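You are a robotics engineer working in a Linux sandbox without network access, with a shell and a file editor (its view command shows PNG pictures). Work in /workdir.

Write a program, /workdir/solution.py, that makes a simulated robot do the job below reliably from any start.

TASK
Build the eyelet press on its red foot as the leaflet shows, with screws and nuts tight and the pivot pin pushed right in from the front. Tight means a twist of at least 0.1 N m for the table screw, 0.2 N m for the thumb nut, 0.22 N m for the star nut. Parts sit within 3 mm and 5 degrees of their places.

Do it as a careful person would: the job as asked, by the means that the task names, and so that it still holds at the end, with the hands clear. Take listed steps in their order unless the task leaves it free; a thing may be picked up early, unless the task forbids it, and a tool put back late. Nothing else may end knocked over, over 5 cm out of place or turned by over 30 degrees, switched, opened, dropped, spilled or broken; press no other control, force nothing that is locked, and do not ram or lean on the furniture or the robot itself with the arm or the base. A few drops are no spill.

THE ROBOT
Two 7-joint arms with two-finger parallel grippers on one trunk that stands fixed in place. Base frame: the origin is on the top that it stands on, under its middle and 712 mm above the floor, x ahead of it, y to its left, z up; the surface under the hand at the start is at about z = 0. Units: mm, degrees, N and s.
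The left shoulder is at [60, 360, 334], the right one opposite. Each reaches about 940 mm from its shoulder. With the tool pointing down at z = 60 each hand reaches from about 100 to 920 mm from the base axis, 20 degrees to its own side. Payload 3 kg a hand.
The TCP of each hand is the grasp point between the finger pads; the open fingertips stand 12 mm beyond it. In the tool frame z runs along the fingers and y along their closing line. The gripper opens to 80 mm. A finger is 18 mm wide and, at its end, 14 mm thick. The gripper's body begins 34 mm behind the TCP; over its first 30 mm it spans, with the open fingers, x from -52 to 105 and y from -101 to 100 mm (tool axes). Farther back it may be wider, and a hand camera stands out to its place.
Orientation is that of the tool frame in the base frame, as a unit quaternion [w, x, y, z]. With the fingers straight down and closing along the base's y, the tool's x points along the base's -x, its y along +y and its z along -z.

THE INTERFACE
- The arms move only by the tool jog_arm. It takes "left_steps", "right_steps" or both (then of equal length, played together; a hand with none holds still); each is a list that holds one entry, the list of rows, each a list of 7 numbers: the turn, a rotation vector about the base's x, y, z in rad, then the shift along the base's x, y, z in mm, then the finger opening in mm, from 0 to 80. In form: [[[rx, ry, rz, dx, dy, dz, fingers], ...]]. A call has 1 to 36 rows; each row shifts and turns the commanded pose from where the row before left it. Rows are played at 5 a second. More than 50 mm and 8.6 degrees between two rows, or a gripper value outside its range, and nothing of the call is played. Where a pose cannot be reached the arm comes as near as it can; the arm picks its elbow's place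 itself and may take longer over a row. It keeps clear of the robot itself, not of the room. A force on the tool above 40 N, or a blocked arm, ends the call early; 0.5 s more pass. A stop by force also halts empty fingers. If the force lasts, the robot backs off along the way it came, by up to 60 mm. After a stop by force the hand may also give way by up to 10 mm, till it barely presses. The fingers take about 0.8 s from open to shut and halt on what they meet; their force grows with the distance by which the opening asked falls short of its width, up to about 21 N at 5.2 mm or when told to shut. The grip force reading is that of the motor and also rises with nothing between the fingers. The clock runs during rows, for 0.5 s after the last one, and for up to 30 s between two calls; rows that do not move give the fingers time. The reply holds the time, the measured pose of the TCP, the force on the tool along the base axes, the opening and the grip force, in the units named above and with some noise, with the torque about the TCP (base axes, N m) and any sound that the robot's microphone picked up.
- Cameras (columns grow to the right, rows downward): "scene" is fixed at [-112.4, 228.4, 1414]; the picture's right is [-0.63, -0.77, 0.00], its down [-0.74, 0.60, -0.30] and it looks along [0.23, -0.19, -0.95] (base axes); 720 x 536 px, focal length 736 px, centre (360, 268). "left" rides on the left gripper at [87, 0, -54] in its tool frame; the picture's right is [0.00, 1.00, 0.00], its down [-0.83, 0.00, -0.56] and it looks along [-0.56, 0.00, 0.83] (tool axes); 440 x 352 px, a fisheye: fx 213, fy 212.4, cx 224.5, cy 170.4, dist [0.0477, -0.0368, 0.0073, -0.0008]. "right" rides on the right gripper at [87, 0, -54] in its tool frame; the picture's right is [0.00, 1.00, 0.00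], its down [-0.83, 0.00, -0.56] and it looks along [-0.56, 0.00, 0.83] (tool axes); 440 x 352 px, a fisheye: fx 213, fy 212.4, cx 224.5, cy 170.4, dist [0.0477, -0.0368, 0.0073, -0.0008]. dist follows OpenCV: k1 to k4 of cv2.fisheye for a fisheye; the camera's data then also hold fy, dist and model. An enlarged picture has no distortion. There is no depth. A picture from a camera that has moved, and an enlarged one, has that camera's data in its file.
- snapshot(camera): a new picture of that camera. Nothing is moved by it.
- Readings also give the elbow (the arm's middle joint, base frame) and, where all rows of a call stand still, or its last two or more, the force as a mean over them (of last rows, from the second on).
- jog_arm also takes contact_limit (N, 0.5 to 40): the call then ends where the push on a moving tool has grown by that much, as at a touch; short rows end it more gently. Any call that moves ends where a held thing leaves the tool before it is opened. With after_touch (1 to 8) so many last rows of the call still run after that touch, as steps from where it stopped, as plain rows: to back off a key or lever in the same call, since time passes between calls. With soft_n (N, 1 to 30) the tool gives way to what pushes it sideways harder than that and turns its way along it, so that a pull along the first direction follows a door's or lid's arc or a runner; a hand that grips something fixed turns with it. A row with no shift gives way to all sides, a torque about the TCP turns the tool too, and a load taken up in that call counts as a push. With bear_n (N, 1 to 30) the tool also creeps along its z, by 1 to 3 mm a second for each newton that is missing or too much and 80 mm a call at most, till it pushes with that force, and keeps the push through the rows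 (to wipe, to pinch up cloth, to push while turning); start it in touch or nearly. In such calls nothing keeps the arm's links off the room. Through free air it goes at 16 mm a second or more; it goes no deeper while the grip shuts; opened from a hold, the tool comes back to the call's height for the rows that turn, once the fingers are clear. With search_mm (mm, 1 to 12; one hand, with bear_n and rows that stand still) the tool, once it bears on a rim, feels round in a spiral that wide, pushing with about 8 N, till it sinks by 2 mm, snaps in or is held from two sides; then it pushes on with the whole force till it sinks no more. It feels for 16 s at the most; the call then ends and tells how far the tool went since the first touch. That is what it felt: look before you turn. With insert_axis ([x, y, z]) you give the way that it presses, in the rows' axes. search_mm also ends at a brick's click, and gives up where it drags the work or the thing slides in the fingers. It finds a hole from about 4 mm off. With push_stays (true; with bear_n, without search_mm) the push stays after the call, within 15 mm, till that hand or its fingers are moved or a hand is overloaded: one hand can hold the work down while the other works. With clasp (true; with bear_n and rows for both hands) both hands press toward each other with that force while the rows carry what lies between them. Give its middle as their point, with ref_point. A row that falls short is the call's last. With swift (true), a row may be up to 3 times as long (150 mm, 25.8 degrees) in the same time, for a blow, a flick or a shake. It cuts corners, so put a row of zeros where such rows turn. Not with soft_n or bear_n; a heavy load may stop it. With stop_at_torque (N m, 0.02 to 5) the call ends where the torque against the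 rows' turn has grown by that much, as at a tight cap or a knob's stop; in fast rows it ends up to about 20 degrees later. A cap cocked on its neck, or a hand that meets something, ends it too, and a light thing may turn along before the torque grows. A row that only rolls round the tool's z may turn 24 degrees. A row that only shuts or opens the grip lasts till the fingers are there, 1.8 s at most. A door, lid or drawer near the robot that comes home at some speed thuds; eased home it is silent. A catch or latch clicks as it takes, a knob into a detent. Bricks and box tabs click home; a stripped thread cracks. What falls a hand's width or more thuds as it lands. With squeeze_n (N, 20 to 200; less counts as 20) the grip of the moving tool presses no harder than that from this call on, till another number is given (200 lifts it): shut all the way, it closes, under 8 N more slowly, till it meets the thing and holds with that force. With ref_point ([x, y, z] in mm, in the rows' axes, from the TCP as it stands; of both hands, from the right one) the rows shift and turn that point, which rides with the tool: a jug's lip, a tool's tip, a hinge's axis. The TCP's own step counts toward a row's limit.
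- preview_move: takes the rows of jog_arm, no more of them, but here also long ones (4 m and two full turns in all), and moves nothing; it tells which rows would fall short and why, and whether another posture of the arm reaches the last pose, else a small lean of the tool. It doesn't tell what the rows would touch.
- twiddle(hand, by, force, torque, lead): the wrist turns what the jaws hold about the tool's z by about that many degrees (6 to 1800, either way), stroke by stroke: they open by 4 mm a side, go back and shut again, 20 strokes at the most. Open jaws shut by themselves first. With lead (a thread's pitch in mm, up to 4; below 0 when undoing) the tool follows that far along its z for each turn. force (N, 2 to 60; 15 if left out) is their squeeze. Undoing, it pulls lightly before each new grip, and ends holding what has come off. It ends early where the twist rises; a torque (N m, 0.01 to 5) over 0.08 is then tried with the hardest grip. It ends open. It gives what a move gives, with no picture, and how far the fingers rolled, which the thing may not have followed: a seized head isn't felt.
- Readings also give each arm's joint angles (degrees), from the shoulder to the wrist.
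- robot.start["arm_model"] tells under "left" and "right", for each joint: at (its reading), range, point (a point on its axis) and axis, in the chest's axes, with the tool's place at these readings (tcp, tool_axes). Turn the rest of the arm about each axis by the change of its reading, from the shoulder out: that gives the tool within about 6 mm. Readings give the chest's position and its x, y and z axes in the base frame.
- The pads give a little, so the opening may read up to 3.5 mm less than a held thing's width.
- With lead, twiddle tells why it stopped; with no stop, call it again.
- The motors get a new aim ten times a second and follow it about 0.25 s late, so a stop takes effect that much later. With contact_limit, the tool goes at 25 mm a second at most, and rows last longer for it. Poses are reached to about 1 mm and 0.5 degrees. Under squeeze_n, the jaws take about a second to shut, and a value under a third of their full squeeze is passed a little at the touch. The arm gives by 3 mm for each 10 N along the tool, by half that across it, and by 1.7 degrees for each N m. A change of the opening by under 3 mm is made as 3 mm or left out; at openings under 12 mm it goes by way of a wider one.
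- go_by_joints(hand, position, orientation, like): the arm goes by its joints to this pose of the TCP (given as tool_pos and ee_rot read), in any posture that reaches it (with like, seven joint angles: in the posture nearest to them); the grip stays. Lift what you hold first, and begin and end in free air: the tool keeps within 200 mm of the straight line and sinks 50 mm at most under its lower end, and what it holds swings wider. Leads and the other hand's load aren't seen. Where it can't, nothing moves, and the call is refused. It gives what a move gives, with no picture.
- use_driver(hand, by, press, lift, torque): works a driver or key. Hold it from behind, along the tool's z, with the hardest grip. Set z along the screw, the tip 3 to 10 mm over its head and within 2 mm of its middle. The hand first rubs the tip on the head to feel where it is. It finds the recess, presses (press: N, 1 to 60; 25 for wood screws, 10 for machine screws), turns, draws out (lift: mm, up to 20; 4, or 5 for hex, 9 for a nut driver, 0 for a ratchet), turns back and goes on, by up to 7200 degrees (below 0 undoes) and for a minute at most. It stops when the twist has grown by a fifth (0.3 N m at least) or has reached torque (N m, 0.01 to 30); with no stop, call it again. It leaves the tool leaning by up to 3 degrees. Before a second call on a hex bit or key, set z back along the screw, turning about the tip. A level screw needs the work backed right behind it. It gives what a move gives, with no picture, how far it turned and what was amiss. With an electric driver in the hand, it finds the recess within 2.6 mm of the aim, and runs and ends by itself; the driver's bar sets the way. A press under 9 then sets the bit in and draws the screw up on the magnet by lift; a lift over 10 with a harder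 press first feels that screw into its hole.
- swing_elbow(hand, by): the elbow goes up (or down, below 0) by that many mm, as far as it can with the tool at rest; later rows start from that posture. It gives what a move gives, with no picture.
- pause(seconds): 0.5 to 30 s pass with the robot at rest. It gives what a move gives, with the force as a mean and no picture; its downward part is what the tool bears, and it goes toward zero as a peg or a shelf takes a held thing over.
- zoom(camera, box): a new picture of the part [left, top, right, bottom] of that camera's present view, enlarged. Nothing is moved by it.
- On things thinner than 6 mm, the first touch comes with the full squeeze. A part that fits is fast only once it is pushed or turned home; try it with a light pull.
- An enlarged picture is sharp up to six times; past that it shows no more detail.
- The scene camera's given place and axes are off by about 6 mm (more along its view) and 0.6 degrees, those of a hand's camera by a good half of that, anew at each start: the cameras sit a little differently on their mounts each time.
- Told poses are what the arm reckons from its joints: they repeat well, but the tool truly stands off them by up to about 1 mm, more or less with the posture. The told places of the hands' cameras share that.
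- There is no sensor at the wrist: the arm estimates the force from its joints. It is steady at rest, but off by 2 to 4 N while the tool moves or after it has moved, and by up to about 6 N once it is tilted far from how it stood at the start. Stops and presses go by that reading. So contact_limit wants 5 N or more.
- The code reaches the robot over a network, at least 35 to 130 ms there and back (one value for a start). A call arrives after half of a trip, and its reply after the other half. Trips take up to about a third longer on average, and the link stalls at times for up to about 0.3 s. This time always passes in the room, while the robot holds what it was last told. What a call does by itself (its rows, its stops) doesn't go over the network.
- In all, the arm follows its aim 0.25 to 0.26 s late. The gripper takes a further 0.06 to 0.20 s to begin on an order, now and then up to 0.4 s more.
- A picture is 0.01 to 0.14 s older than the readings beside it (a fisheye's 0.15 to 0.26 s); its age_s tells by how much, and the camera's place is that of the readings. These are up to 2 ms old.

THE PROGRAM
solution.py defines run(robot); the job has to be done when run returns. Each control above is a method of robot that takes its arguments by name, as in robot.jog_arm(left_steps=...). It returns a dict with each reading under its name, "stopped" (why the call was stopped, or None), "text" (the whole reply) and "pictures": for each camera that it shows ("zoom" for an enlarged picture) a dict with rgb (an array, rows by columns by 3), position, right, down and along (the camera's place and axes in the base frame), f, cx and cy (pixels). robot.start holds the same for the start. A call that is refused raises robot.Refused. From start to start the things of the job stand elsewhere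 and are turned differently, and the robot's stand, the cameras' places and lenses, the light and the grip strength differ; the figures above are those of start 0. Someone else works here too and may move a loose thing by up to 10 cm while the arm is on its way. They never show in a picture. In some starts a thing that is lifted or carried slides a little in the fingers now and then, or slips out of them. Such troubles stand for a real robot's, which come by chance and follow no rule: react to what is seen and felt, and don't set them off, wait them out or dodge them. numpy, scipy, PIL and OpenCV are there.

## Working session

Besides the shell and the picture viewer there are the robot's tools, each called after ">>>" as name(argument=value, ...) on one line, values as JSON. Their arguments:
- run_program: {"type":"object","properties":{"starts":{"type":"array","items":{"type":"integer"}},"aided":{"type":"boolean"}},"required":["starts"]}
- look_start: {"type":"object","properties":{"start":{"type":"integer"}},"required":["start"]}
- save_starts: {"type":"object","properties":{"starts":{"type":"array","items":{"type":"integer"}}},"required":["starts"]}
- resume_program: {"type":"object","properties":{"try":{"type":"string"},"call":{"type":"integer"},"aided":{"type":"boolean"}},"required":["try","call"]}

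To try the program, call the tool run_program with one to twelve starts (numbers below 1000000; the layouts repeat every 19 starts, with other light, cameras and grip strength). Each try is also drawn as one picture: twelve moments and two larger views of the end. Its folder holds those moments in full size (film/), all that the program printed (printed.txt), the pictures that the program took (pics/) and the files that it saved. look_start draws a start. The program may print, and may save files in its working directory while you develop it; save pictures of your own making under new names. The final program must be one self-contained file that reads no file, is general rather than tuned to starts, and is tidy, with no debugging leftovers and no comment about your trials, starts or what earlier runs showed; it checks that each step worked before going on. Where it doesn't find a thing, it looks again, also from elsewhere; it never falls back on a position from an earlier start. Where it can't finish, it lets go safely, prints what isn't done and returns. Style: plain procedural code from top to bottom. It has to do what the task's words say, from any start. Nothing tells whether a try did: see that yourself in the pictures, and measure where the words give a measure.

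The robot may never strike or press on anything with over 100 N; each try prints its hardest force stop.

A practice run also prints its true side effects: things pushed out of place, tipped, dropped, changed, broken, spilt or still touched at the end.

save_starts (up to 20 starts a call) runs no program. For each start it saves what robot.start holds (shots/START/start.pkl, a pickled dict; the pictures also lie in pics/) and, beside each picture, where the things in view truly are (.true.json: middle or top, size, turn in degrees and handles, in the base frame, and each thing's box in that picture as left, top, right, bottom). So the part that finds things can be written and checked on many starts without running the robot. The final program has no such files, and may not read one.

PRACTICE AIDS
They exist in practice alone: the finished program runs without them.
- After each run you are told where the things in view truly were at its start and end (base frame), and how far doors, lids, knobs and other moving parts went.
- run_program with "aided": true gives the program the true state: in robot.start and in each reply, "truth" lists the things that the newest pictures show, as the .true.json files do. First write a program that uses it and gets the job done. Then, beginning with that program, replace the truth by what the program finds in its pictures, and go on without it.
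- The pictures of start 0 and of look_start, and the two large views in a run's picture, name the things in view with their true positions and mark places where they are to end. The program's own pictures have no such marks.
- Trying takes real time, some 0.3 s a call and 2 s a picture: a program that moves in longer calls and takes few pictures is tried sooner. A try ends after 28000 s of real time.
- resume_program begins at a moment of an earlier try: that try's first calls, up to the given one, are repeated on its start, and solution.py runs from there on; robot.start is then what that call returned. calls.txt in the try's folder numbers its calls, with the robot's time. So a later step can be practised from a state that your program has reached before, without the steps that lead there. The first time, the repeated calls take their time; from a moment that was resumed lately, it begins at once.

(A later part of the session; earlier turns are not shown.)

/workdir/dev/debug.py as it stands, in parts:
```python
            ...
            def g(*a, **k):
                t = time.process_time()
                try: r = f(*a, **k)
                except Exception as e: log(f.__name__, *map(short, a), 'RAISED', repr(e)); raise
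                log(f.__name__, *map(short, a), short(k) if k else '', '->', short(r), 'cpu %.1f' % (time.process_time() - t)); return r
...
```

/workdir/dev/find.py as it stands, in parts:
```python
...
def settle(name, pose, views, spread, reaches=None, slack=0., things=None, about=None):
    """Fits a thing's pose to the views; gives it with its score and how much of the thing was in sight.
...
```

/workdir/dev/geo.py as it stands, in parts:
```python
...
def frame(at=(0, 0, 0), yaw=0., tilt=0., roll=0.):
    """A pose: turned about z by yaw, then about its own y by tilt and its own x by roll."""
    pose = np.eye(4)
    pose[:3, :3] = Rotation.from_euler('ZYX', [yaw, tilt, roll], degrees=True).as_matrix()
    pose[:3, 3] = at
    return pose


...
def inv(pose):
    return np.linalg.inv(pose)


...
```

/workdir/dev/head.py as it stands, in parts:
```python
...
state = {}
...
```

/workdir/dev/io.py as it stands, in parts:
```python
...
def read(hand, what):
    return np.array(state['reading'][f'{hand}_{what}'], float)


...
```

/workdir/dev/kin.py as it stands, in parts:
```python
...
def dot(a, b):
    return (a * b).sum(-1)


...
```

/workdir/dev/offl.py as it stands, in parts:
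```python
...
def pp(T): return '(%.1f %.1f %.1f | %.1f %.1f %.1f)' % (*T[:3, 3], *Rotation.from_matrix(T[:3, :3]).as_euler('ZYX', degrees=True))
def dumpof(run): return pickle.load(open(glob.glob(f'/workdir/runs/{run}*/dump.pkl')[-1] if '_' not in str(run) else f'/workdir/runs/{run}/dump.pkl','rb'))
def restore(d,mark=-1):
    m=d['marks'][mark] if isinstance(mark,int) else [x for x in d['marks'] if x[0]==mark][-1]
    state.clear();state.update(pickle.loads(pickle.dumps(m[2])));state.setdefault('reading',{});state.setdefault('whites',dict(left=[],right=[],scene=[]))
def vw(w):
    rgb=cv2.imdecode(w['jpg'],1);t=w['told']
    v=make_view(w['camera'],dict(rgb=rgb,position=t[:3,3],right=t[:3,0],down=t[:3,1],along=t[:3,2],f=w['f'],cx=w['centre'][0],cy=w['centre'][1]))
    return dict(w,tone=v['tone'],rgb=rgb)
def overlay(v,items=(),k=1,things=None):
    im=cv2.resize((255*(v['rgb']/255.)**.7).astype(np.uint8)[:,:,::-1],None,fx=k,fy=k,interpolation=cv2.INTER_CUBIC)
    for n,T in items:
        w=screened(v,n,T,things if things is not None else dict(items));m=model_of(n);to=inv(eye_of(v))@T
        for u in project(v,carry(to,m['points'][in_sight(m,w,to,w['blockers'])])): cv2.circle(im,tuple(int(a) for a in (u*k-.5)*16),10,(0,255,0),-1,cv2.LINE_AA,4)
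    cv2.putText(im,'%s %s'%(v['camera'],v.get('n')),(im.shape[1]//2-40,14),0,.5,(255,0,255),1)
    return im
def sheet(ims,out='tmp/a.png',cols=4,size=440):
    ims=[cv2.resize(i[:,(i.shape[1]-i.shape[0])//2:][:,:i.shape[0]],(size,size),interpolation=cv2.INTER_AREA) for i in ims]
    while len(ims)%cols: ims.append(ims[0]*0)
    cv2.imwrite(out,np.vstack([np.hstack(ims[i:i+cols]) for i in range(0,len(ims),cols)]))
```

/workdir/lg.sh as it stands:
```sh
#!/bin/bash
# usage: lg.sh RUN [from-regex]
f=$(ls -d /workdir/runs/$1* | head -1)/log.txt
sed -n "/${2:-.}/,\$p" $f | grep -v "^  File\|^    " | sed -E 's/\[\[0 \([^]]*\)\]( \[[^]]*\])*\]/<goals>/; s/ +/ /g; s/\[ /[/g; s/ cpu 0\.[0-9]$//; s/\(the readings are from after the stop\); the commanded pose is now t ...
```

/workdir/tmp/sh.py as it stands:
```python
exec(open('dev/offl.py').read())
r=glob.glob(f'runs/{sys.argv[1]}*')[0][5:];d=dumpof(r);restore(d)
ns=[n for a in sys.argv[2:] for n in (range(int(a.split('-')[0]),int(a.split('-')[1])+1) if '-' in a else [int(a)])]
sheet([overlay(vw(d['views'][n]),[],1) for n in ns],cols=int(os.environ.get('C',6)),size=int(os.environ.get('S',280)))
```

```bash
cd /workdir && W=170 ./lg.sh 036_start55 "MARK passed driver" | grep -v "turn \|stroke\|height" | head -40
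```

```text
[732 954s] MARK passed driver
[735 959s] fit driver [307] hold d [-0.01 -0.05 4.56] [0.01 -0.01 0. ] score 0.18 sight 0.79
[735 959s] fit driver [307] hold d [0.04 0.04 -0. ] [-0.02 0.02 0. ] score 0.13 sight 0.76
[736 962s] bring right <24> [(0.0 0 0.0 | 0 0.0 0) (0.0 0 0.0 | 0 0.0 50.0) (0.0 0 0.0 | 0 0.0 100.0) (0.0 0 0.0 | 0 0.0 150.0) (0.0 0 0.0 | 0 0.0 -160.0)] 40 -> <right t
[746 969s] TROUBLE drive screw1 the tip of the driver is not to be seen
[746 969s] MARK trouble
[750 975s] fit driver [313] hold d [0.1 -0.07 4.46] [0.03 0.07 -0. ] score 0.18 sight 0.79
[750 975s] fit driver [313] hold d [-0.02 -0.06 0. ] [0.02 -0. -0. ] score 0.13 sight 0.76
[751 979s] bring right <24> [(0.0 0 0.0 | 0 0.0 0) (0.0 0 0.0 | 0 0.0 50.0) (0.0 0 0.0 | 0 0.0 100.0) (0.0 0 0.0 | 0 0.0 150.0) (0.0 0 0.0 | 0 0.0 -160.0)] 40 -> <right t
[761 986s] TROUBLE drive screw1 the tip of the driver is not to be seen
[761 986s] MARK trouble
[770 1002s] fit driver [320, 319] hold d [-0.28 -0.05 1.62] [0.02 -0.22 0.01] score 0.15 sight 1.44
[770 1002s] fit driver [320, 319] hold d [-0.01 0.09 0. ] [-0.05 0. -0.03] score 0.18 sight 1.44
[770 1002s] fit driver [320, 319] hold d [-0.14 0.85 0.64] [-0.51 0.14 -0.29] score 0.13 sight 1.43
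[783 1022s] fit driver [322, 321] hold d [-0.53 -0.09 -3.16] [0.03 -0.84 0.01] score 0.22 sight 1.12
[783 1022s] fit driver [322, 321] hold d [0.08 -0.05 0.01] [0.02 0.02 0.01] score 0.16 sight 1.18
[783 1022s] fit driver [322, 321] hold d [0.21 -0.56 0.15] [0.43 0.05 0.19] score 0.17 sight 1.21
[786 1028s] hand_over right (-42.6 -0.2 3.6 | -179.9 -14.9 -180.0) 32.00 -> None
[792 1036s] fit driver [323] hold d [-0.03 -0. -0.2 ] [0. -0.04 0.01] score 0.23 sight 0.39
[793 1042s] bring left <32> -> <left tilt 15 cost 5 0 wait -45 at (430.1 430.0 18.8 | -44.4 18.4 0.1) top [430. 430. 164.]>
[794 1045s] > jog_arm stopped in row 13 (left hand): the force on the tool changed by as much as was asked; the commanded pose now lies on the row's line, as far along as
[799 1054s] fit driver [324, 325] d [2.12 -2.29 -0.01] [-0. 0. -5.01] score 0.51 sight 1.51
[799 1054s] set_down left <32> -> None cpu 1.0
[870 1080s] fit tray [327, 347, 361, 376] d [0.04 -0.39 -0. ] [0. -0. -0.02] score 0.47 sight 3.18
[870 1080s] fit driver [364, 339, 354] d [-0.56 -0.16 -0. ] [0. 0. -0.05] score 0.50 sight 1.26
[870 1080s] fit anvil [347, 327, 380, 365] d [0.2 -0.17 0.01] [0. 0. -0.] score 0.57 sight 4.00
[870 1080s] fit guide [382, 334, 352, 367] d [0.12 -0.23 0. ] [-0. -0. 0.] score 0.60 sight 2.98
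[870 1080s] fit thumb [326, 362, 377, 347] d [-0.07 -0.21 0. ] [0. -0. -0.] score 0.57 sight 3.76
[870 1080s] fit tube [335, 349, 364, 378] d [-0.02 0.18 0.01] [0. 0. -0.03] score 0.48 sight 4.00
[870 1080s] fit arm [363, 334, 348, 378] d [-0.28 0.17 0.01] [-0. -0. -0.13] score 0.52 sight 4.00
[870 1080s] fit spring [330, 344, 359, 374] d [0.1 0.14 0. ] [-0. -0. -0.01] score 0.39 sight 4.00
[870 1080s] fit collar [330, 344, 359, 374] d [0.22 -0.05 -0. ] [0. 0. -0.] score 0.40 sight 4.00
[870 1080s] fit star [330, 326, 343, 357, 372] d [0.22 -0.12 0. ] [0. -0. -0.17] score 0.52 sight 5.00
[870 1080s] fit lever [343, 326, 372, 357] d [0.05 0.12 0. ] [0. 0. -0.13] score 0.58 sight 2.65
[870 1080s] refresh -> None cpu 3.6
[870 1080s] plan_move driver <dict> [] [(0.0 0 0.0 | 0 0.0 0)] 25.00 <function leaves_rear_free at 0x7fb9cf1ad940> 36 -> <left tilt 15 cost 1 5 wait -45 at (435.2 429.0 1
[874 1086s] fit driver [385] d [-0.05 -0.48 -0.01] [0. 0. -0.24] score 0.51 sight 1.00
[876 1092s] fit driver [386] d [0.42 0.13 -0.01] [-0. -0. 0.05] score 0.45 sight 0.54
[876 1092s] fit driver [385, 386] d [-0.12 -0.19 -1.51] [-0.08 -0.01 -0.08] score 0.52 sight 1.54
[885 1104s] fit driver [387] hold d [-0.08 0.07 0.04] [-0. 0.06 0.12] score 0.53 sight 0.41
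```

```bash
cd /workdir && cat > tmp/tip55.py <<'E'
exec(open('dev/offl.py').read())
d=dumpof('036_start55');restore(d)
views=[vw(d['views'][i]) for i in range(308,313)]
slopes = [sum(dot(slope, slope) for slope in (cv2.Sobel(view['tone'], cv2.CV_32F, *order) for order in ((1, 0), (0, 1)))) / (4 * view['grain']) ** 2 for view in views]
lasting = np.sqrt(np.sort(slopes, axis=0)[1])
print([v['grain'] for v in views])
ims=[overlay(vw(d['views'][307]))]+[overlay(v) for v in views[:4]]+[cv2.cvtColor(np.uint8(np.clip(lasting*15,0,255)),cv2.COLOR_GRAY2BGR)]
sheet(ims,cols=3,size=360)
E
python tmp/tip55.py; grep -h "TIP\|longer" runs/036_start55/log.txt
```

```text
[0.009372491389513016, 0.009287571534514427, 0.009584316052496433, 0.00933221634477377, 0.008988182991743088]
[926 1167s] TIP 397 [-42.27  -9.43 175.73]
[934 1176s] longer -1.4840367853445002
[946 1187s] TIP 404 [-40.95  -8.52 174.56]
[985 1237s] TIP 412 [-46.17  -7.64 182.04]
[990 1243s] longer -8.456995527920355
[1002 1254s] TIP 419 [-41.28  -6.81 174.56]
```

View /workdir/tmp/a.png

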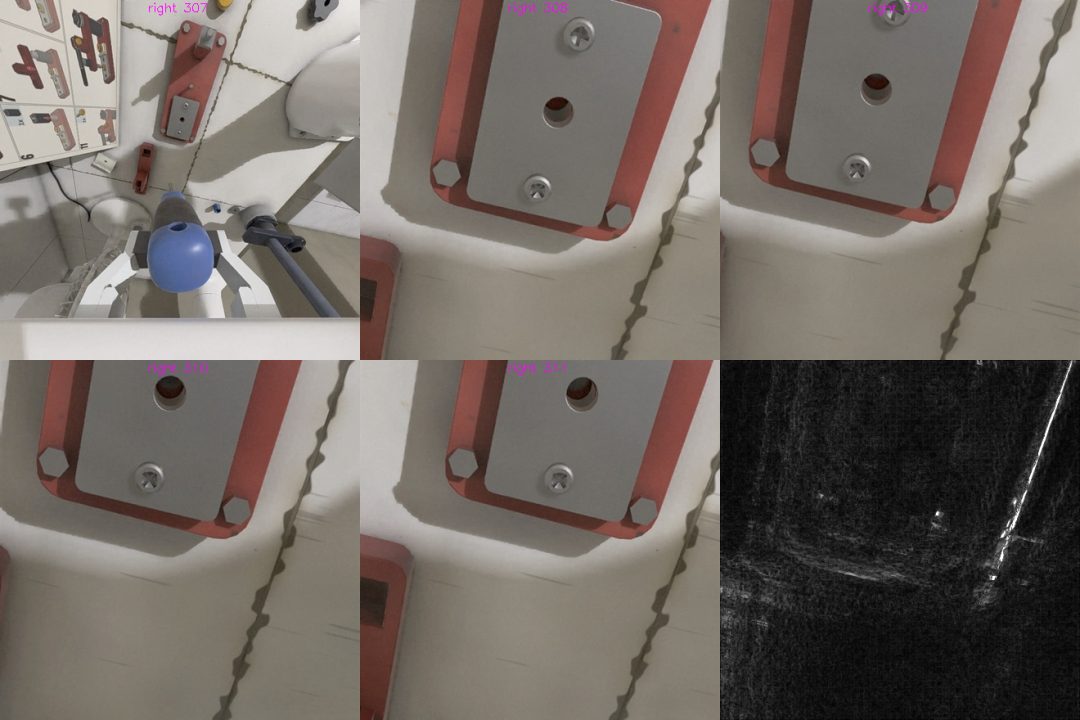

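```bash
cd /workdir && for r in runs/03[2-6]_start*; do echo -n "${r:5}: "; grep -h "TIP\|longer" $r/log.txt | sed -E 's/^\[[0-9]+ [0-9]+s\] //; s/TIP [0-9]+//; s/longer (-?[0-9]+\.[0-9]).*/L\1/; s/ +/ /g' | tr '\n' ' '; echo; done | grep "\["; W=150 ./lg.sh 036_start55 "MARK held driver" | head -12; python tmp/sh.py 036_start55 303-306
```

```text
036_start38:  [ 2.21 0.28 181.24] L0.8  [ 1.34 0.55 182.1 ]  [ 0.79 1.34 182.1 ] L-0.5  [ 0.71 1.07 181.59] 
036_start43:  [ 1.78 0.84 181.39] L0.6  [ 3.48 1.1 181.97]  [ 4.3 1.37 181.95] L-0.3  [ 4.13 1.37 181.64] 
036_start45:  [ 2.64 0.46 181.29] L0.8  [ 3.68 0.2 182.16]  [ 3.68 0.73 182.16] L-0.3  [ 3.55 0.72 181.77] 
036_start48:  [ 2.14 1.91 181.31] L0.7  [ 2.41 1.65 182.08]  [ 2.68 1.39 182.08] L-0.1  [ 2.75 1.39 181.88] 
036_start54:  [ 1.56 1.39 181.23] L1.0  [ 1.17 1.39 182.29]  [ 1.17 0.07 182.3 ] L-0.0  [ 1.2 0.07 182.2 ] 
036_start55:  [-42.27 -9.43 175.73] L-1.4  [-40.95 -8.52 174.56]  [-46.17 -7.64 182.04] L-8.4  [-41.28 -6.81 174.56] 
[702 903s] MARK held driver
[703 905s] REFUSED go_by_joints it found no way there; nothing moved
[703 905s] refused left [36. 13.6 -51.9 134.3 -141.4 -23.6 -47.5] [16.56 -8.91 -29.32 133. -88.16 -10.3 -18.42] other [-43.2 -30.1 -1.2 115.1 -0.6 95.
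[704 907s] REFUSED go_by_joints it found no way there; nothing moved
[704 907s] refused left [26.28 2.35 -40.61 133.65 -114.78 -16.95 -32.96] [16.56 -8.91 -29.32 133. -88.16 -10.3 -18.42] other [-43.2 -30.1 -1.2 115.1 -
[706 909s] REFUSED go_by_joints it found no way there; nothing moved
[706 909s] refused left [16.56 -8.91 -29.32 133. -88.16 -10.3 -18.42] [-2.89 -31.42 -6.74 131.7 -34.91 3. 10.67] other [-43.2 -30.1 -1.2 115.1 -0.6 95
[717 930s] fit driver [304, 303] hold d [0.52 -0.05 -1.38] [0.04 0.59 0.02] score 0.17 sight 1.16
[717 930s] fit driver [304, 303] hold d [0.08 -0.04 0. ] [0.02 0. 0.01] score 0.15 sight 1.19
[717 930s] fit driver [304, 303] hold d [0.69 -1.1 -0.84] [1.19 0.14 0.66] score 0.21 sight 1.20
[730 950s] fit driver [306, 305] hold d [0.07 0.01 1.38] [-0.01 0.06 -0.01] score 0.14 sight 1.48
[730 950s] fit driver [306, 305] hold d [0.02 0.04 -0.01] [-0.02 0.01 -0.01] score 0.14 sight 1.47
```

View /workdir/tmp/a.png

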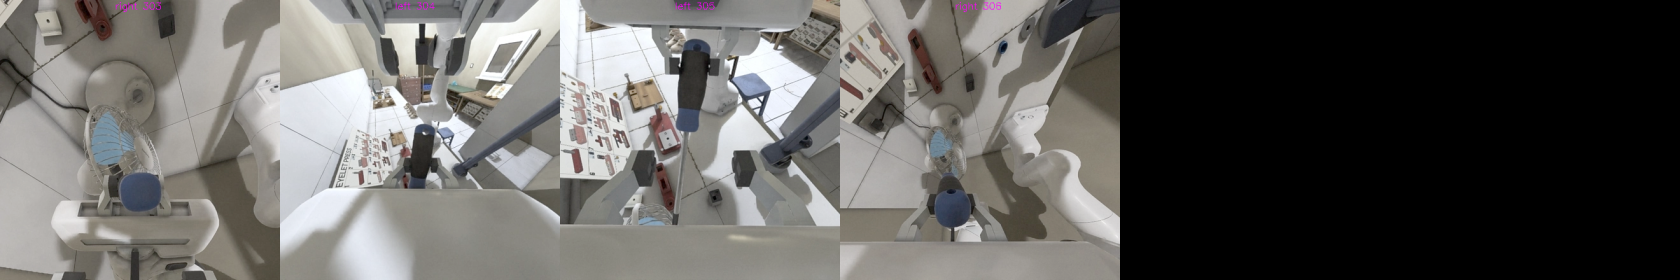

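```bash
cd /workdir && cat tmp/fits.py; W=150 ./lg.sh 036_start55 "plan_move driver" | head -8; for s in 38 45 48 54; do W=150 ./lg.sh 036_start$s "MARK held driver" | grep "fit driver" | head -6 | awk '{printf "%s ", $(NF-2)}'; echo; done; C=3 S=440 python tmp/fits.py 036_start55 302 303 304 305 306 397
```

```text
exec(open('dev/offl.py').read())
r=glob.glob(f'runs/{sys.argv[1]}*')[0][5:];d=dumpof(r);restore(d);ims=[]
for a in sys.argv[2:]:
    n=int(a);v=vw(d['views'][n]);F=[f for f in d['fits'] if n in f[1]]
    last={f[0]:f for f in F}
    ims.append(overlay(v,[(f[0],f[3]) for f in last.values()],2,F[-1][4]) if F else overlay(v,[],2))
sheet(ims,cols=min(3,len(ims)),size=int(os.environ.get('S',520)))
[503 730s] plan_move driver <dict> [] [(0.0 0 0.0 | 0 0.0 0)] 25.00 <function leaves_rear_free at 0x7fb9cf1ad940> 36 -> None
[503 730s] plan_move driver <dict> <32> {limit=36} -> <left tilt 30 cost 11 30 wait -45 at (189.0 -238.2 19.9 | 97.3 26.4 0) top [252. -175. 178.]> cp
[503 730s] plan_move driver <dict> [] [(0.0 0 0.0 | 0 0.0 0)] 25.00 <function leaves_rear_free at 0x7fb9cf1ad940> 36 -> <left tilt 0 cost 1 1 wait -45
[508 744s] fit driver [174] d [0.2 -0.8 -0. ] [-0. -0. 0.85] score 0.47 sight 1.00
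[510 751s] fit driver [175] d [-1.34 2.16 -0.01] [-0. -0. -1.15] score 0.59 sight 1.00
[510 751s] fit driver [174, 175] d [0.02 -0.25 -0.49] [-0.41 -0.04 -0.04] score 0.48 sight 2.00
[519 764s] fit driver [176] hold d [-0.34 0.17 -0.08] [-0.01 0.07 0.03] score 0.54 sight 0.72
[521 773s] take driver <left tilt 30 cost 11 30 wait -45 at (189.0 -238.2 19.9 | 97.3 26.4 0) top [252. -175. 178.]> -> None
0.55 0.56 0.63 0.61 0.63 0.60 
0.59 0.59 0.64 0.64 0.64 0.58 
0.55 0.54 0.55 0.55 0.63 0.52 
0.53 0.52 0.52 0.50 0.52 0.61 
```

View /workdir/tmp/a.png

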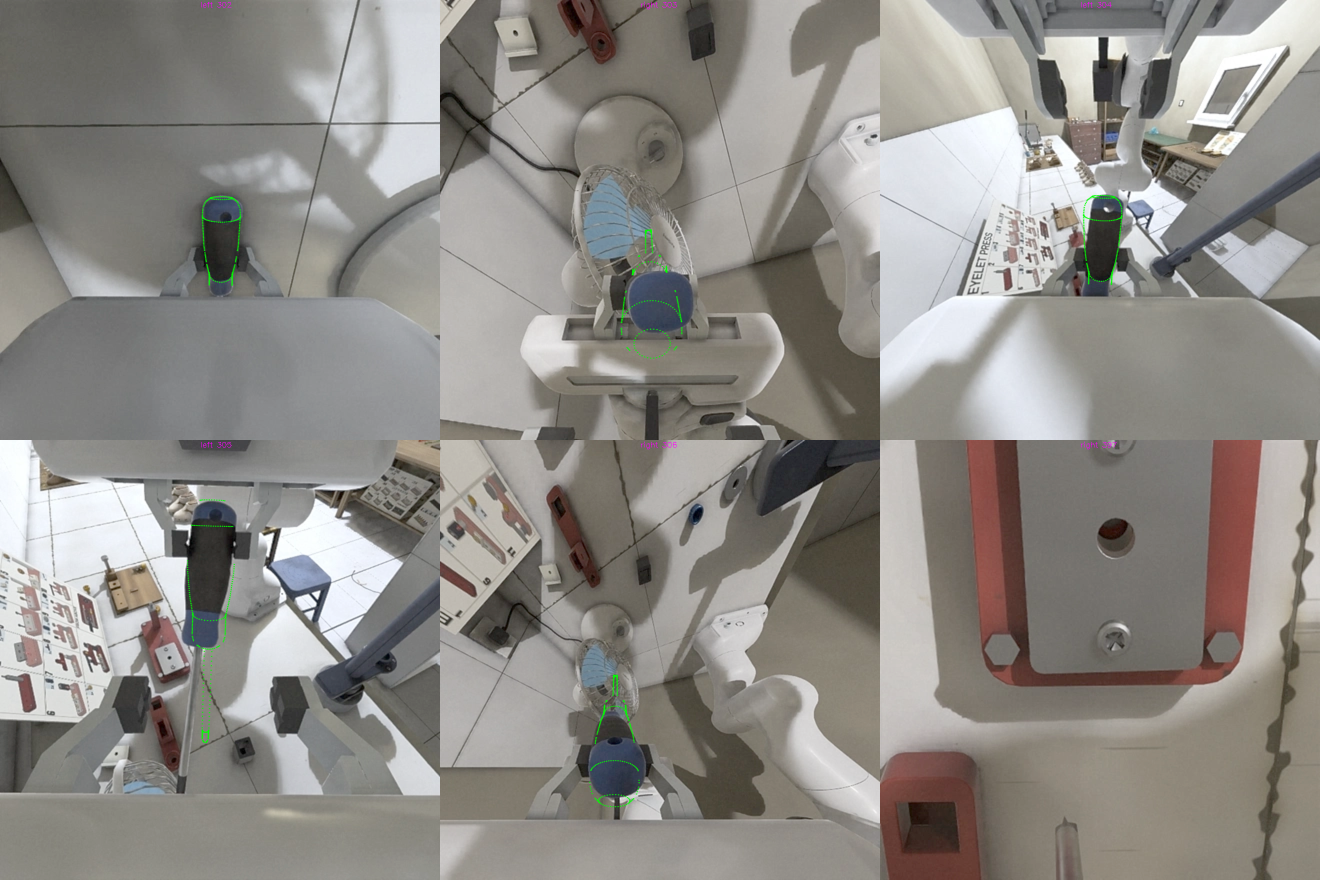

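```bash
cd /workdir && cat > tmp/holdtest.py <<'E'
exec(open('dev/offl.py').read())
for r in sys.argv[1:]:
    d=dumpof('036_start'+r);restore(d);F=d['fits'];out=[]
    for a,b in zip(F,F[1:]):
        if a[0]==b[0] and a[1]==b[1] and np.allclose(a[2],b[2]):
            name,views,pose,things=a[0],[vw(d['views'][n]) for n in a[1]],a[2],a[4]
            T=views[0]['told']@inv(state['lens'][views[0]['camera']]['place']);hold=inv(T)@pose
            plumb=T@frame(tilt=np.degrees(np.arctan2(-T[2,0],-T[2,2])))
            f=lambda h,s:settle(name,T@h,views,s,things=things,about=plumb)
            still=f(hold,(.5,.3,.2,.3,.5,.3))[1]
            R=[f(frame(tilt=t)@hold,(1.5 if t else .7,.3,6,.3,3,.3)) for t in (0,9,-9,18,-18,27,-27)]
            k=1+int(np.argmax([x[1] for x in R[1:]]));ch=lambda p:(lambda m:'(%.1f %.1f %.0f)'%(m[0,3],m[2,3],np.degrees(np.arcsin(m[0,2]))))(inv(T)@p@inv(hold))
            if R[k][1]>max(still,R[0][1])+.015 or still<.28 or R[0][1]>still+.06: print(r,name,a[1],'still %.2f  %.2f %s  wide %.2f %s'%(still,R[0][1],ch(R[0][0]),R[k][1],ch(R[k][0])),flush=True)
E
(python tmp/holdtest.py 55 38 39 43 > tmp/h1.txt &  python tmp/holdtest.py 45 48 50 54 > tmp/h2.txt; wait); cat tmp/h1.txt tmp/h2.txt
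```

```text
55 driver [304, 303] still 0.15  0.17 (1.6 -0.3 1)  wide 0.21 (1.9 -0.6 9)
55 driver [304, 303] still 0.15  0.16 (2.6 -0.6 1)  wide 0.20 (-2.3 0.3 17)
55 driver [306, 305] still 0.15  0.15 (0.6 1.0 0)  wide 0.22 (1.9 3.4 25)
55 driver [306, 305] still 0.15  0.16 (0.4 0.7 0)  wide 0.22 (1.9 3.4 25)
55 driver [307] still 0.14  0.18 (0.0 4.5 -0)  wide 0.20 (0.0 4.5 9)
55 driver [313] still 0.12  0.18 (-0.0 4.4 0)  wide 0.15 (0.1 3.7 -9)
55 driver [320, 319] still 0.17  0.12 (0.5 1.0 -0)  wide 0.22 (-1.1 -1.5 17)
55 driver [320, 319] still 0.17  0.19 (-4.4 -7.6 -1)  wide 0.22 (-1.1 -1.5 17)
55 driver [322, 321] still 0.16  0.20 (2.4 -0.6 -2)  wide 0.23 (2.5 -0.0 -9)
55 driver [322, 321] still 0.16  0.21 (2.4 -0.6 -1)  wide 0.26 (5.9 -1.3 -9)
55 driver [389, 388] still 0.17  0.19 (2.3 -0.8 -0)  wide 0.18 (-4.8 2.4 -30)
55 driver [389, 388] still 0.17  0.19 (2.2 -0.8 -0)  wide 0.19 (-1.4 0.7 15)
55 driver [391, 390] still 0.13  0.17 (-1.0 -1.9 1)  wide 0.27 (0.6 1.5 25)
55 driver [391, 390] still 0.13  0.16 (1.4 2.5 -1)  wide 0.28 (0.6 1.5 25)
55 driver [392] still 0.19  0.25 (-0.0 2.8 -2)  wide 0.30 (0.9 12.7 -18)
55 driver [407] still 0.13  0.18 (-0.7 3.2 2)  wide 0.29 (-1.5 4.5 14)
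55 driver [423, 422] still 0.28  0.36 (0.3 0.3 2)  wide 0.42 (-0.4 -2.1 8)
55 driver [423, 422] still 0.28  0.37 (0.5 1.0 1)  wide 0.43 (-0.4 -2.1 8)
55 driver [425, 424] still 0.20  0.32 (-1.0 0.8 -5)  wide 0.28 (-2.8 1.2 -9)
55 driver [425, 424] still 0.20  0.12 (-8.9 2.5 -3)  wide 0.27 (-2.9 1.1 -9)
55 driver [426] still 0.56  0.65 (-1.4 4.0 -0)  wide 0.52 (-1.8 4.6 -8)
55 anvil [485] still 0.41  0.55 (-0.8 1.3 -0)  wide 0.28 (0.0 -1.1 9)
39 screw2 [267] still 0.01  0.24 (-0.1 -6.8 -0)  wide 0.29 (-0.2 -3.3 -18)
39 screw2 [271] still 0.18  0.18 (-0.0 0.0 -0)  wide 0.25 (0.1 1.5 -18)
39 screw2 [274] still 0.32  0.28 (0.0 6.3 0)  wide 0.43 (0.3 7.9 -9)
39 screw2 [276] still 0.33  0.16 (0.1 5.4 0)  wide 0.42 (-0.0 1.2 -18)
39 screw2 [278] still 0.20  0.29 (0.0 2.4 -0)  wide 0.31 (0.0 1.9 27)
39 screw2 [280] still 0.39  0.38 (-0.0 -0.1 -0)  wide 0.41 (-0.0 1.6 -27)
43 driver [142, 141] still 0.56  0.63 (0.7 0.7 -1)  wide 0.50 (-2.8 -2.1 6)
43 driver [176, 175] still 0.43  0.54 (0.3 0.5 -1)  wide 0.52 (-0.1 0.5 -4)
43 tube [224] still 0.14  0.81 (-0.8 3.1 1)  wide 0.81 (-0.6 3.0 1)
43 spring [248] still 0.15  0.32 (0.0 -1.4 0)  wide 0.36 (0.1 2.7 -10)
43 spring [250] still 0.18  0.38 (0.0 3.1 -0)  wide 0.50 (0.1 2.0 8)
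43 ram [655] still 0.38  0.52 (0.3 -0.8 1)  wide 0.37 (-0.3 1.8 -9)
43 lever [757] still 0.33  0.29 (0.0 1.3 -0)  wide 0.43 (0.1 4.6 8)
43 pin [848, 849] still 0.06  0.18 (0.0 -1.9 -1)  wide 0.14 (-0.0 3.9 -27)
45 spring [327] still 0.10  0.31 (0.0 1.3 -0)  wide 0.32 (0.2 2.9 -9)
48 spring [405] still 0.14  0.31 (0.0 1.7 -0)  wide 0.44 (0.2 3.1 -9)
54 driver [244, 243] still 0.44  0.50 (-0.6 -0.6 -1)  wide 0.42 (-4.1 -3.5 6)
```

```bash
cd /workdir && cat > tmp/holdtest2.py <<'E'
exec(open('dev/offl.py').read())
d=dumpof('036_start55');restore(d);F=d['fits'];ims=[]
for ns in ([304,303],[389,388],[391,390]):
    a=[f for f in F if f[1]==ns][0]
    name,views,pose,things=a[0],[vw(d['views'][n]) for n in a[1]],a[2],a[4]
    T=views[0]['told']@inv(state['lens'][views[0]['camera']]['place']);hold=inv(T)@pose
    for vs in (views[:1],views):
        R=[settle(name,T@frame(tilt=t)@hold,vs,(4,1,4,2,4,2),things=things,about=T) for t in range(-30,31,6)]
        b=max(R,key=lambda r:r[1]);print(ns,len(vs),pp(inv(T)@b[0]@inv(hold)),np.round([r[1] for r in R],2))
    ims+=[overlay(v,[(name,b[0])],2,things) for v in views]
sheet(ims,cols=3,size=400)
E
python tmp/holdtest2.py; W=200 ./lg.sh 036_start55 "^.885 " | head -12; grep -i "driver" runs/036_start55/*.txt -l
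```

```text
[304, 303] 1 (-3.6 0.1 -1.5 | -0.3 23.0 -0.0) [0.   0.19 0.18 0.22 0.28 0.26 0.27 0.26 0.28 0.35 0.15]
[304, 303] 2 (-0.0 0.6 3.8 | 1.9 -0.8 -0.7) [0.18 0.07 0.13 0.18 0.18 0.24 0.16 0.16 0.2  0.21 0.18]
[389, 388] 1 (1.1 0.4 0.5 | 3.2 -12.9 -1.6) [0.34 0.34 0.58 0.64 0.42 0.4  0.35 0.35 0.27 0.14 0.24]
[389, 388] 2 (4.7 -0.1 -6.7 | 2.0 17.9 0.1) [0.23 0.26 0.32 0.3  0.28 0.34 0.26 0.26 0.35 0.23 0.17]
[391, 390] 1 (7.6 -0.2 -0.2 | 0.1 -17.5 2.5) [0.15 0.52 0.49 0.33 0.34 0.3  0.29 0.29 0.23 0.31 0.24]
[391, 390] 2 (8.1 -0.1 -0.3 | 0.0 -15.8 3.0) [0.14 0.49 0.53 0.41 0.41 0.3  0.33 0.34 0.27 0.29 0.28]
[885 1104s] fit driver [387] hold d [-0.08 0.07 0.04] [-0. 0.06 0.12] score 0.53 sight 0.41
[887 1112s] take driver <left tilt 15 cost 1 5 wait -45 at (435.2 429.0 18.1 | -50.0 18.5 0.2) top [435. 429. 163.]> -> None
[887 1112s] MARK held driver
[897 1129s] fit driver [389, 388] hold d [0.02 -0.05 -2.93] [0.06 0.16 0.04] score 0.18 sight 1.14
[897 1129s] fit driver [389, 388] hold d [-0.06 -0.05 -0. ] [0.07 0.01 0.04] score 0.16 sight 1.19
[897 1129s] fit driver [389, 388] hold d [-0.43 -0.82 -0.22] [0.87 -0.06 0.5 ] score 0.22 sight 1.18
[910 1149s] fit driver [391, 390] hold d [0.16 -0.07 -2.38] [0.03 0.1 0.02] score 0.16 sight 1.38
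[910 1149s] fit driver [391, 390] hold d [-0.08 -0.03 -0.02] [0.02 -0.03 0.01] score 0.14 sight 1.47
[910 1149s] fit driver [391, 390] hold d [-0.15 -3.25 -0.17] [1.8 -0.08 1.04] score 0.25 sight 1.53
[912 1153s] hand_over left (-80.0 0 0.0 | 0 90.0 0) 33 -> None cpu 1.0
[912 1153s] MARK passed driver
[915 1157s] fit driver [392] hold d [-1.81 -0.18 2.39] [0.08 -1.27 0. ] score 0.24 sight 0.87
runs/036_start55/log.txt
runs/036_start55/printed.txt
```

View /workdir/tmp/a.png

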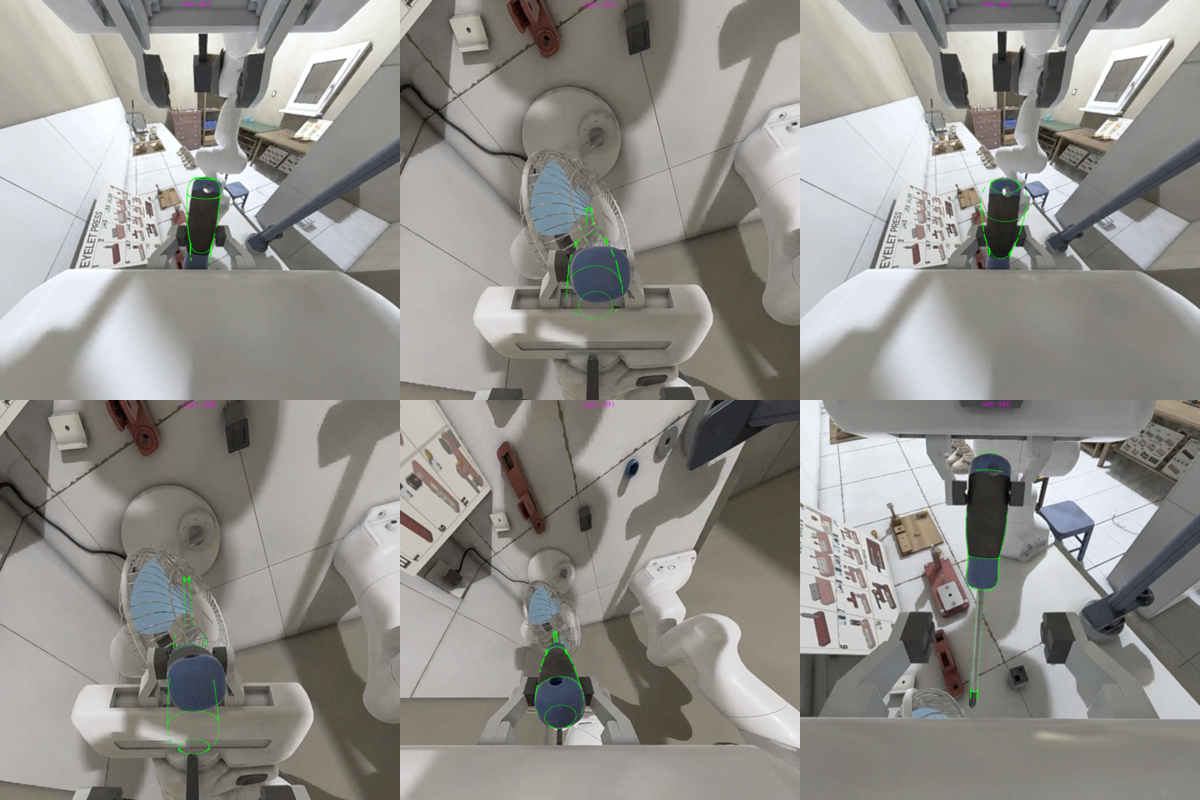

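```bash
cd /workdir && cat > tmp/holdtest2.py <<'E'
exec(open('dev/offl.py').read())
d=dumpof('036_start55');restore(d);F=d['fits'];ims=[]
for ns in ([304,303],[389,388],[306,305],[307],[392],[407],[425,424]):
    a=[f for f in F if f[1]==ns][0]
    name,views,pose,things=a[0],[vw(d['views'][n]) for n in a[1]],a[2],a[4]
    T=views[0]['told']@inv(state['lens'][views[0]['camera']]['place']);hold=inv(T)@pose;t0=time.time()
    G=[settle(name,T@frame(tilt=t)@hold,[v],(4,1,4,2,4,2),things=things,about=T) for v in views for t in range(-30,31,5)]
    R=[settle(name,g[0],views,(1.5,.5,1.5,1,1.5,1),things=things,about=T) for g in G]
    b=max(R,key=lambda r:r[1]);print(ns,pp(inv(T)@b[0]@inv(hold)),np.sort(np.round([r[1] for r in R],2))[-5:],'%.1fs'%(time.time()-t0))
    if ns[0]==304: ims+=[overlay(v,[(name,b[0])],2,things) for v in views]
d=dumpof('036_start48');restore(d);F=d['fits']
for n in (404,405,407):
    f=[f for f in F if n in f[1] and f[0]=='spring'][-1];ims.append(overlay(vw(d['views'][n]),[('spring',f[3])],2,f[4]))
sheet(ims,cols=3,size=400)
E
python tmp/holdtest2.py; grep -h "take driver" runs/03[2-6]*/log.txt | cut -c1-60;  W=150 ./lg.sh 036_start48 "plan_move spring" | grep "fit spring" | head -12
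```

```text
[304, 303] (5.7 -0.2 2.1 | 3.8 28.7 1.0) [0.21 0.21 0.23 0.24 0.24] 3.7s
[389, 388] (0.7 0.5 0.2 | 2.5 -15.7 -1.4) [0.24 0.25 0.32 0.34 0.36] 3.6s
[306, 305] (8.4 -0.1 3.9 | -0.1 -23.9 3.9) [0.28 0.28 0.29 0.3  0.36] 4.0s
[307] (2.1 0.3 2.5 | 0.0 -22.1 -3.5) [0.24 0.25 0.29 0.3  0.3 ] 1.3s
[392] (5.7 -0.6 0.6 | 0.0 -15.3 0.5) [0.26 0.29 0.34 0.38 0.38] 1.3s
[407] (7.1 0.5 1.3 | 0.0 -2.4 0.1) [0.29 0.3  0.3  0.44 0.45] 1.3s
[425, 424] (-2.1 0.2 5.2 | 0.0 -1.6 -0.0) [0.31 0.32 0.32 0.33 0.35] 3.9s
[466 676s] take driver <left tilt 0 cost 4 4 wait -45 at (20
[476 739s] take driver <left tilt 0 cost 4 4 wait -45 at (18
[592 792s] take driver <left tilt 0 cost 3 3 wait -45 at (17
[593 826s] take driver <right tilt 0 cost 2 2 wait -45 at (1
[558 801s] take driver <right tilt 0 cost 1 1 wait -45 at (2
[521 773s] take driver <left tilt 30 cost 11 30 wait -45 at 
[538 810s] take driver <left tilt 0 cost 1 1 wait -45 at (48
[615 845s] take driver <left tilt 0 cost 3 6 wait -45 at (45
[702 903s] take driver <left tilt 15 cost 16 20 wait -45 at 
[887 1112s] take driver <left tilt 15 cost 1 5 wait -45 at (
[1146 1456s] take driver <left tilt 0 cost 6 27 wait -45 at 
[1314 1996s] fit spring [400] d [-1.29 -1.65 -0.01] [-0. 0. 0.02] score 0.39 sight 1.00
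[1316 2002s] fit spring [401] d [2.22 0.33 0.01] [-0. -0. -0.] score 0.28 sight 1.00
[1322 2010s] fit spring [402] hold d [-0.18 0.09 -0. ] [-0.01 0.01 0. ] score 0.23 sight 0.34
[1327 2023s] fit spring [403] hold d [-0.22 0.06 0.42] [-0.01 -0.49 -0. ] score 0.29 sight 0.35
[1331 2028s] fit spring [405] hold d [-0.06 0.01 1.7 ] [-0. -0.19 -0. ] score 0.24 sight 0.12
[1331 2028s] fit spring [405] hold d [-0.03 0.02 -0. ] [-0.01 -0.01 0. ] score 0.10 sight 0.13
[1331 2028s] fit spring [404, 405] hold d [-0.01 0.02 -0. ] [-0. -0.01 0. ] score 0.26 sight 0.24
[1340 2036s] fit spring [408] hold d [-0. -0.01 -0.08] [0. -0.05 -0. ] score 0.21 sight 0.11
[1340 2036s] fit spring [407, 408] hold d [-0.09 0.01 -0. ] [-0. -0.01 0. ] score 0.27 sight 0.24
[1353 2054s] fit spring [410, 411] d [-0.19 -0.57 -1.57] [0.91 0. 0. ] score 0.40 sight 1.04
```

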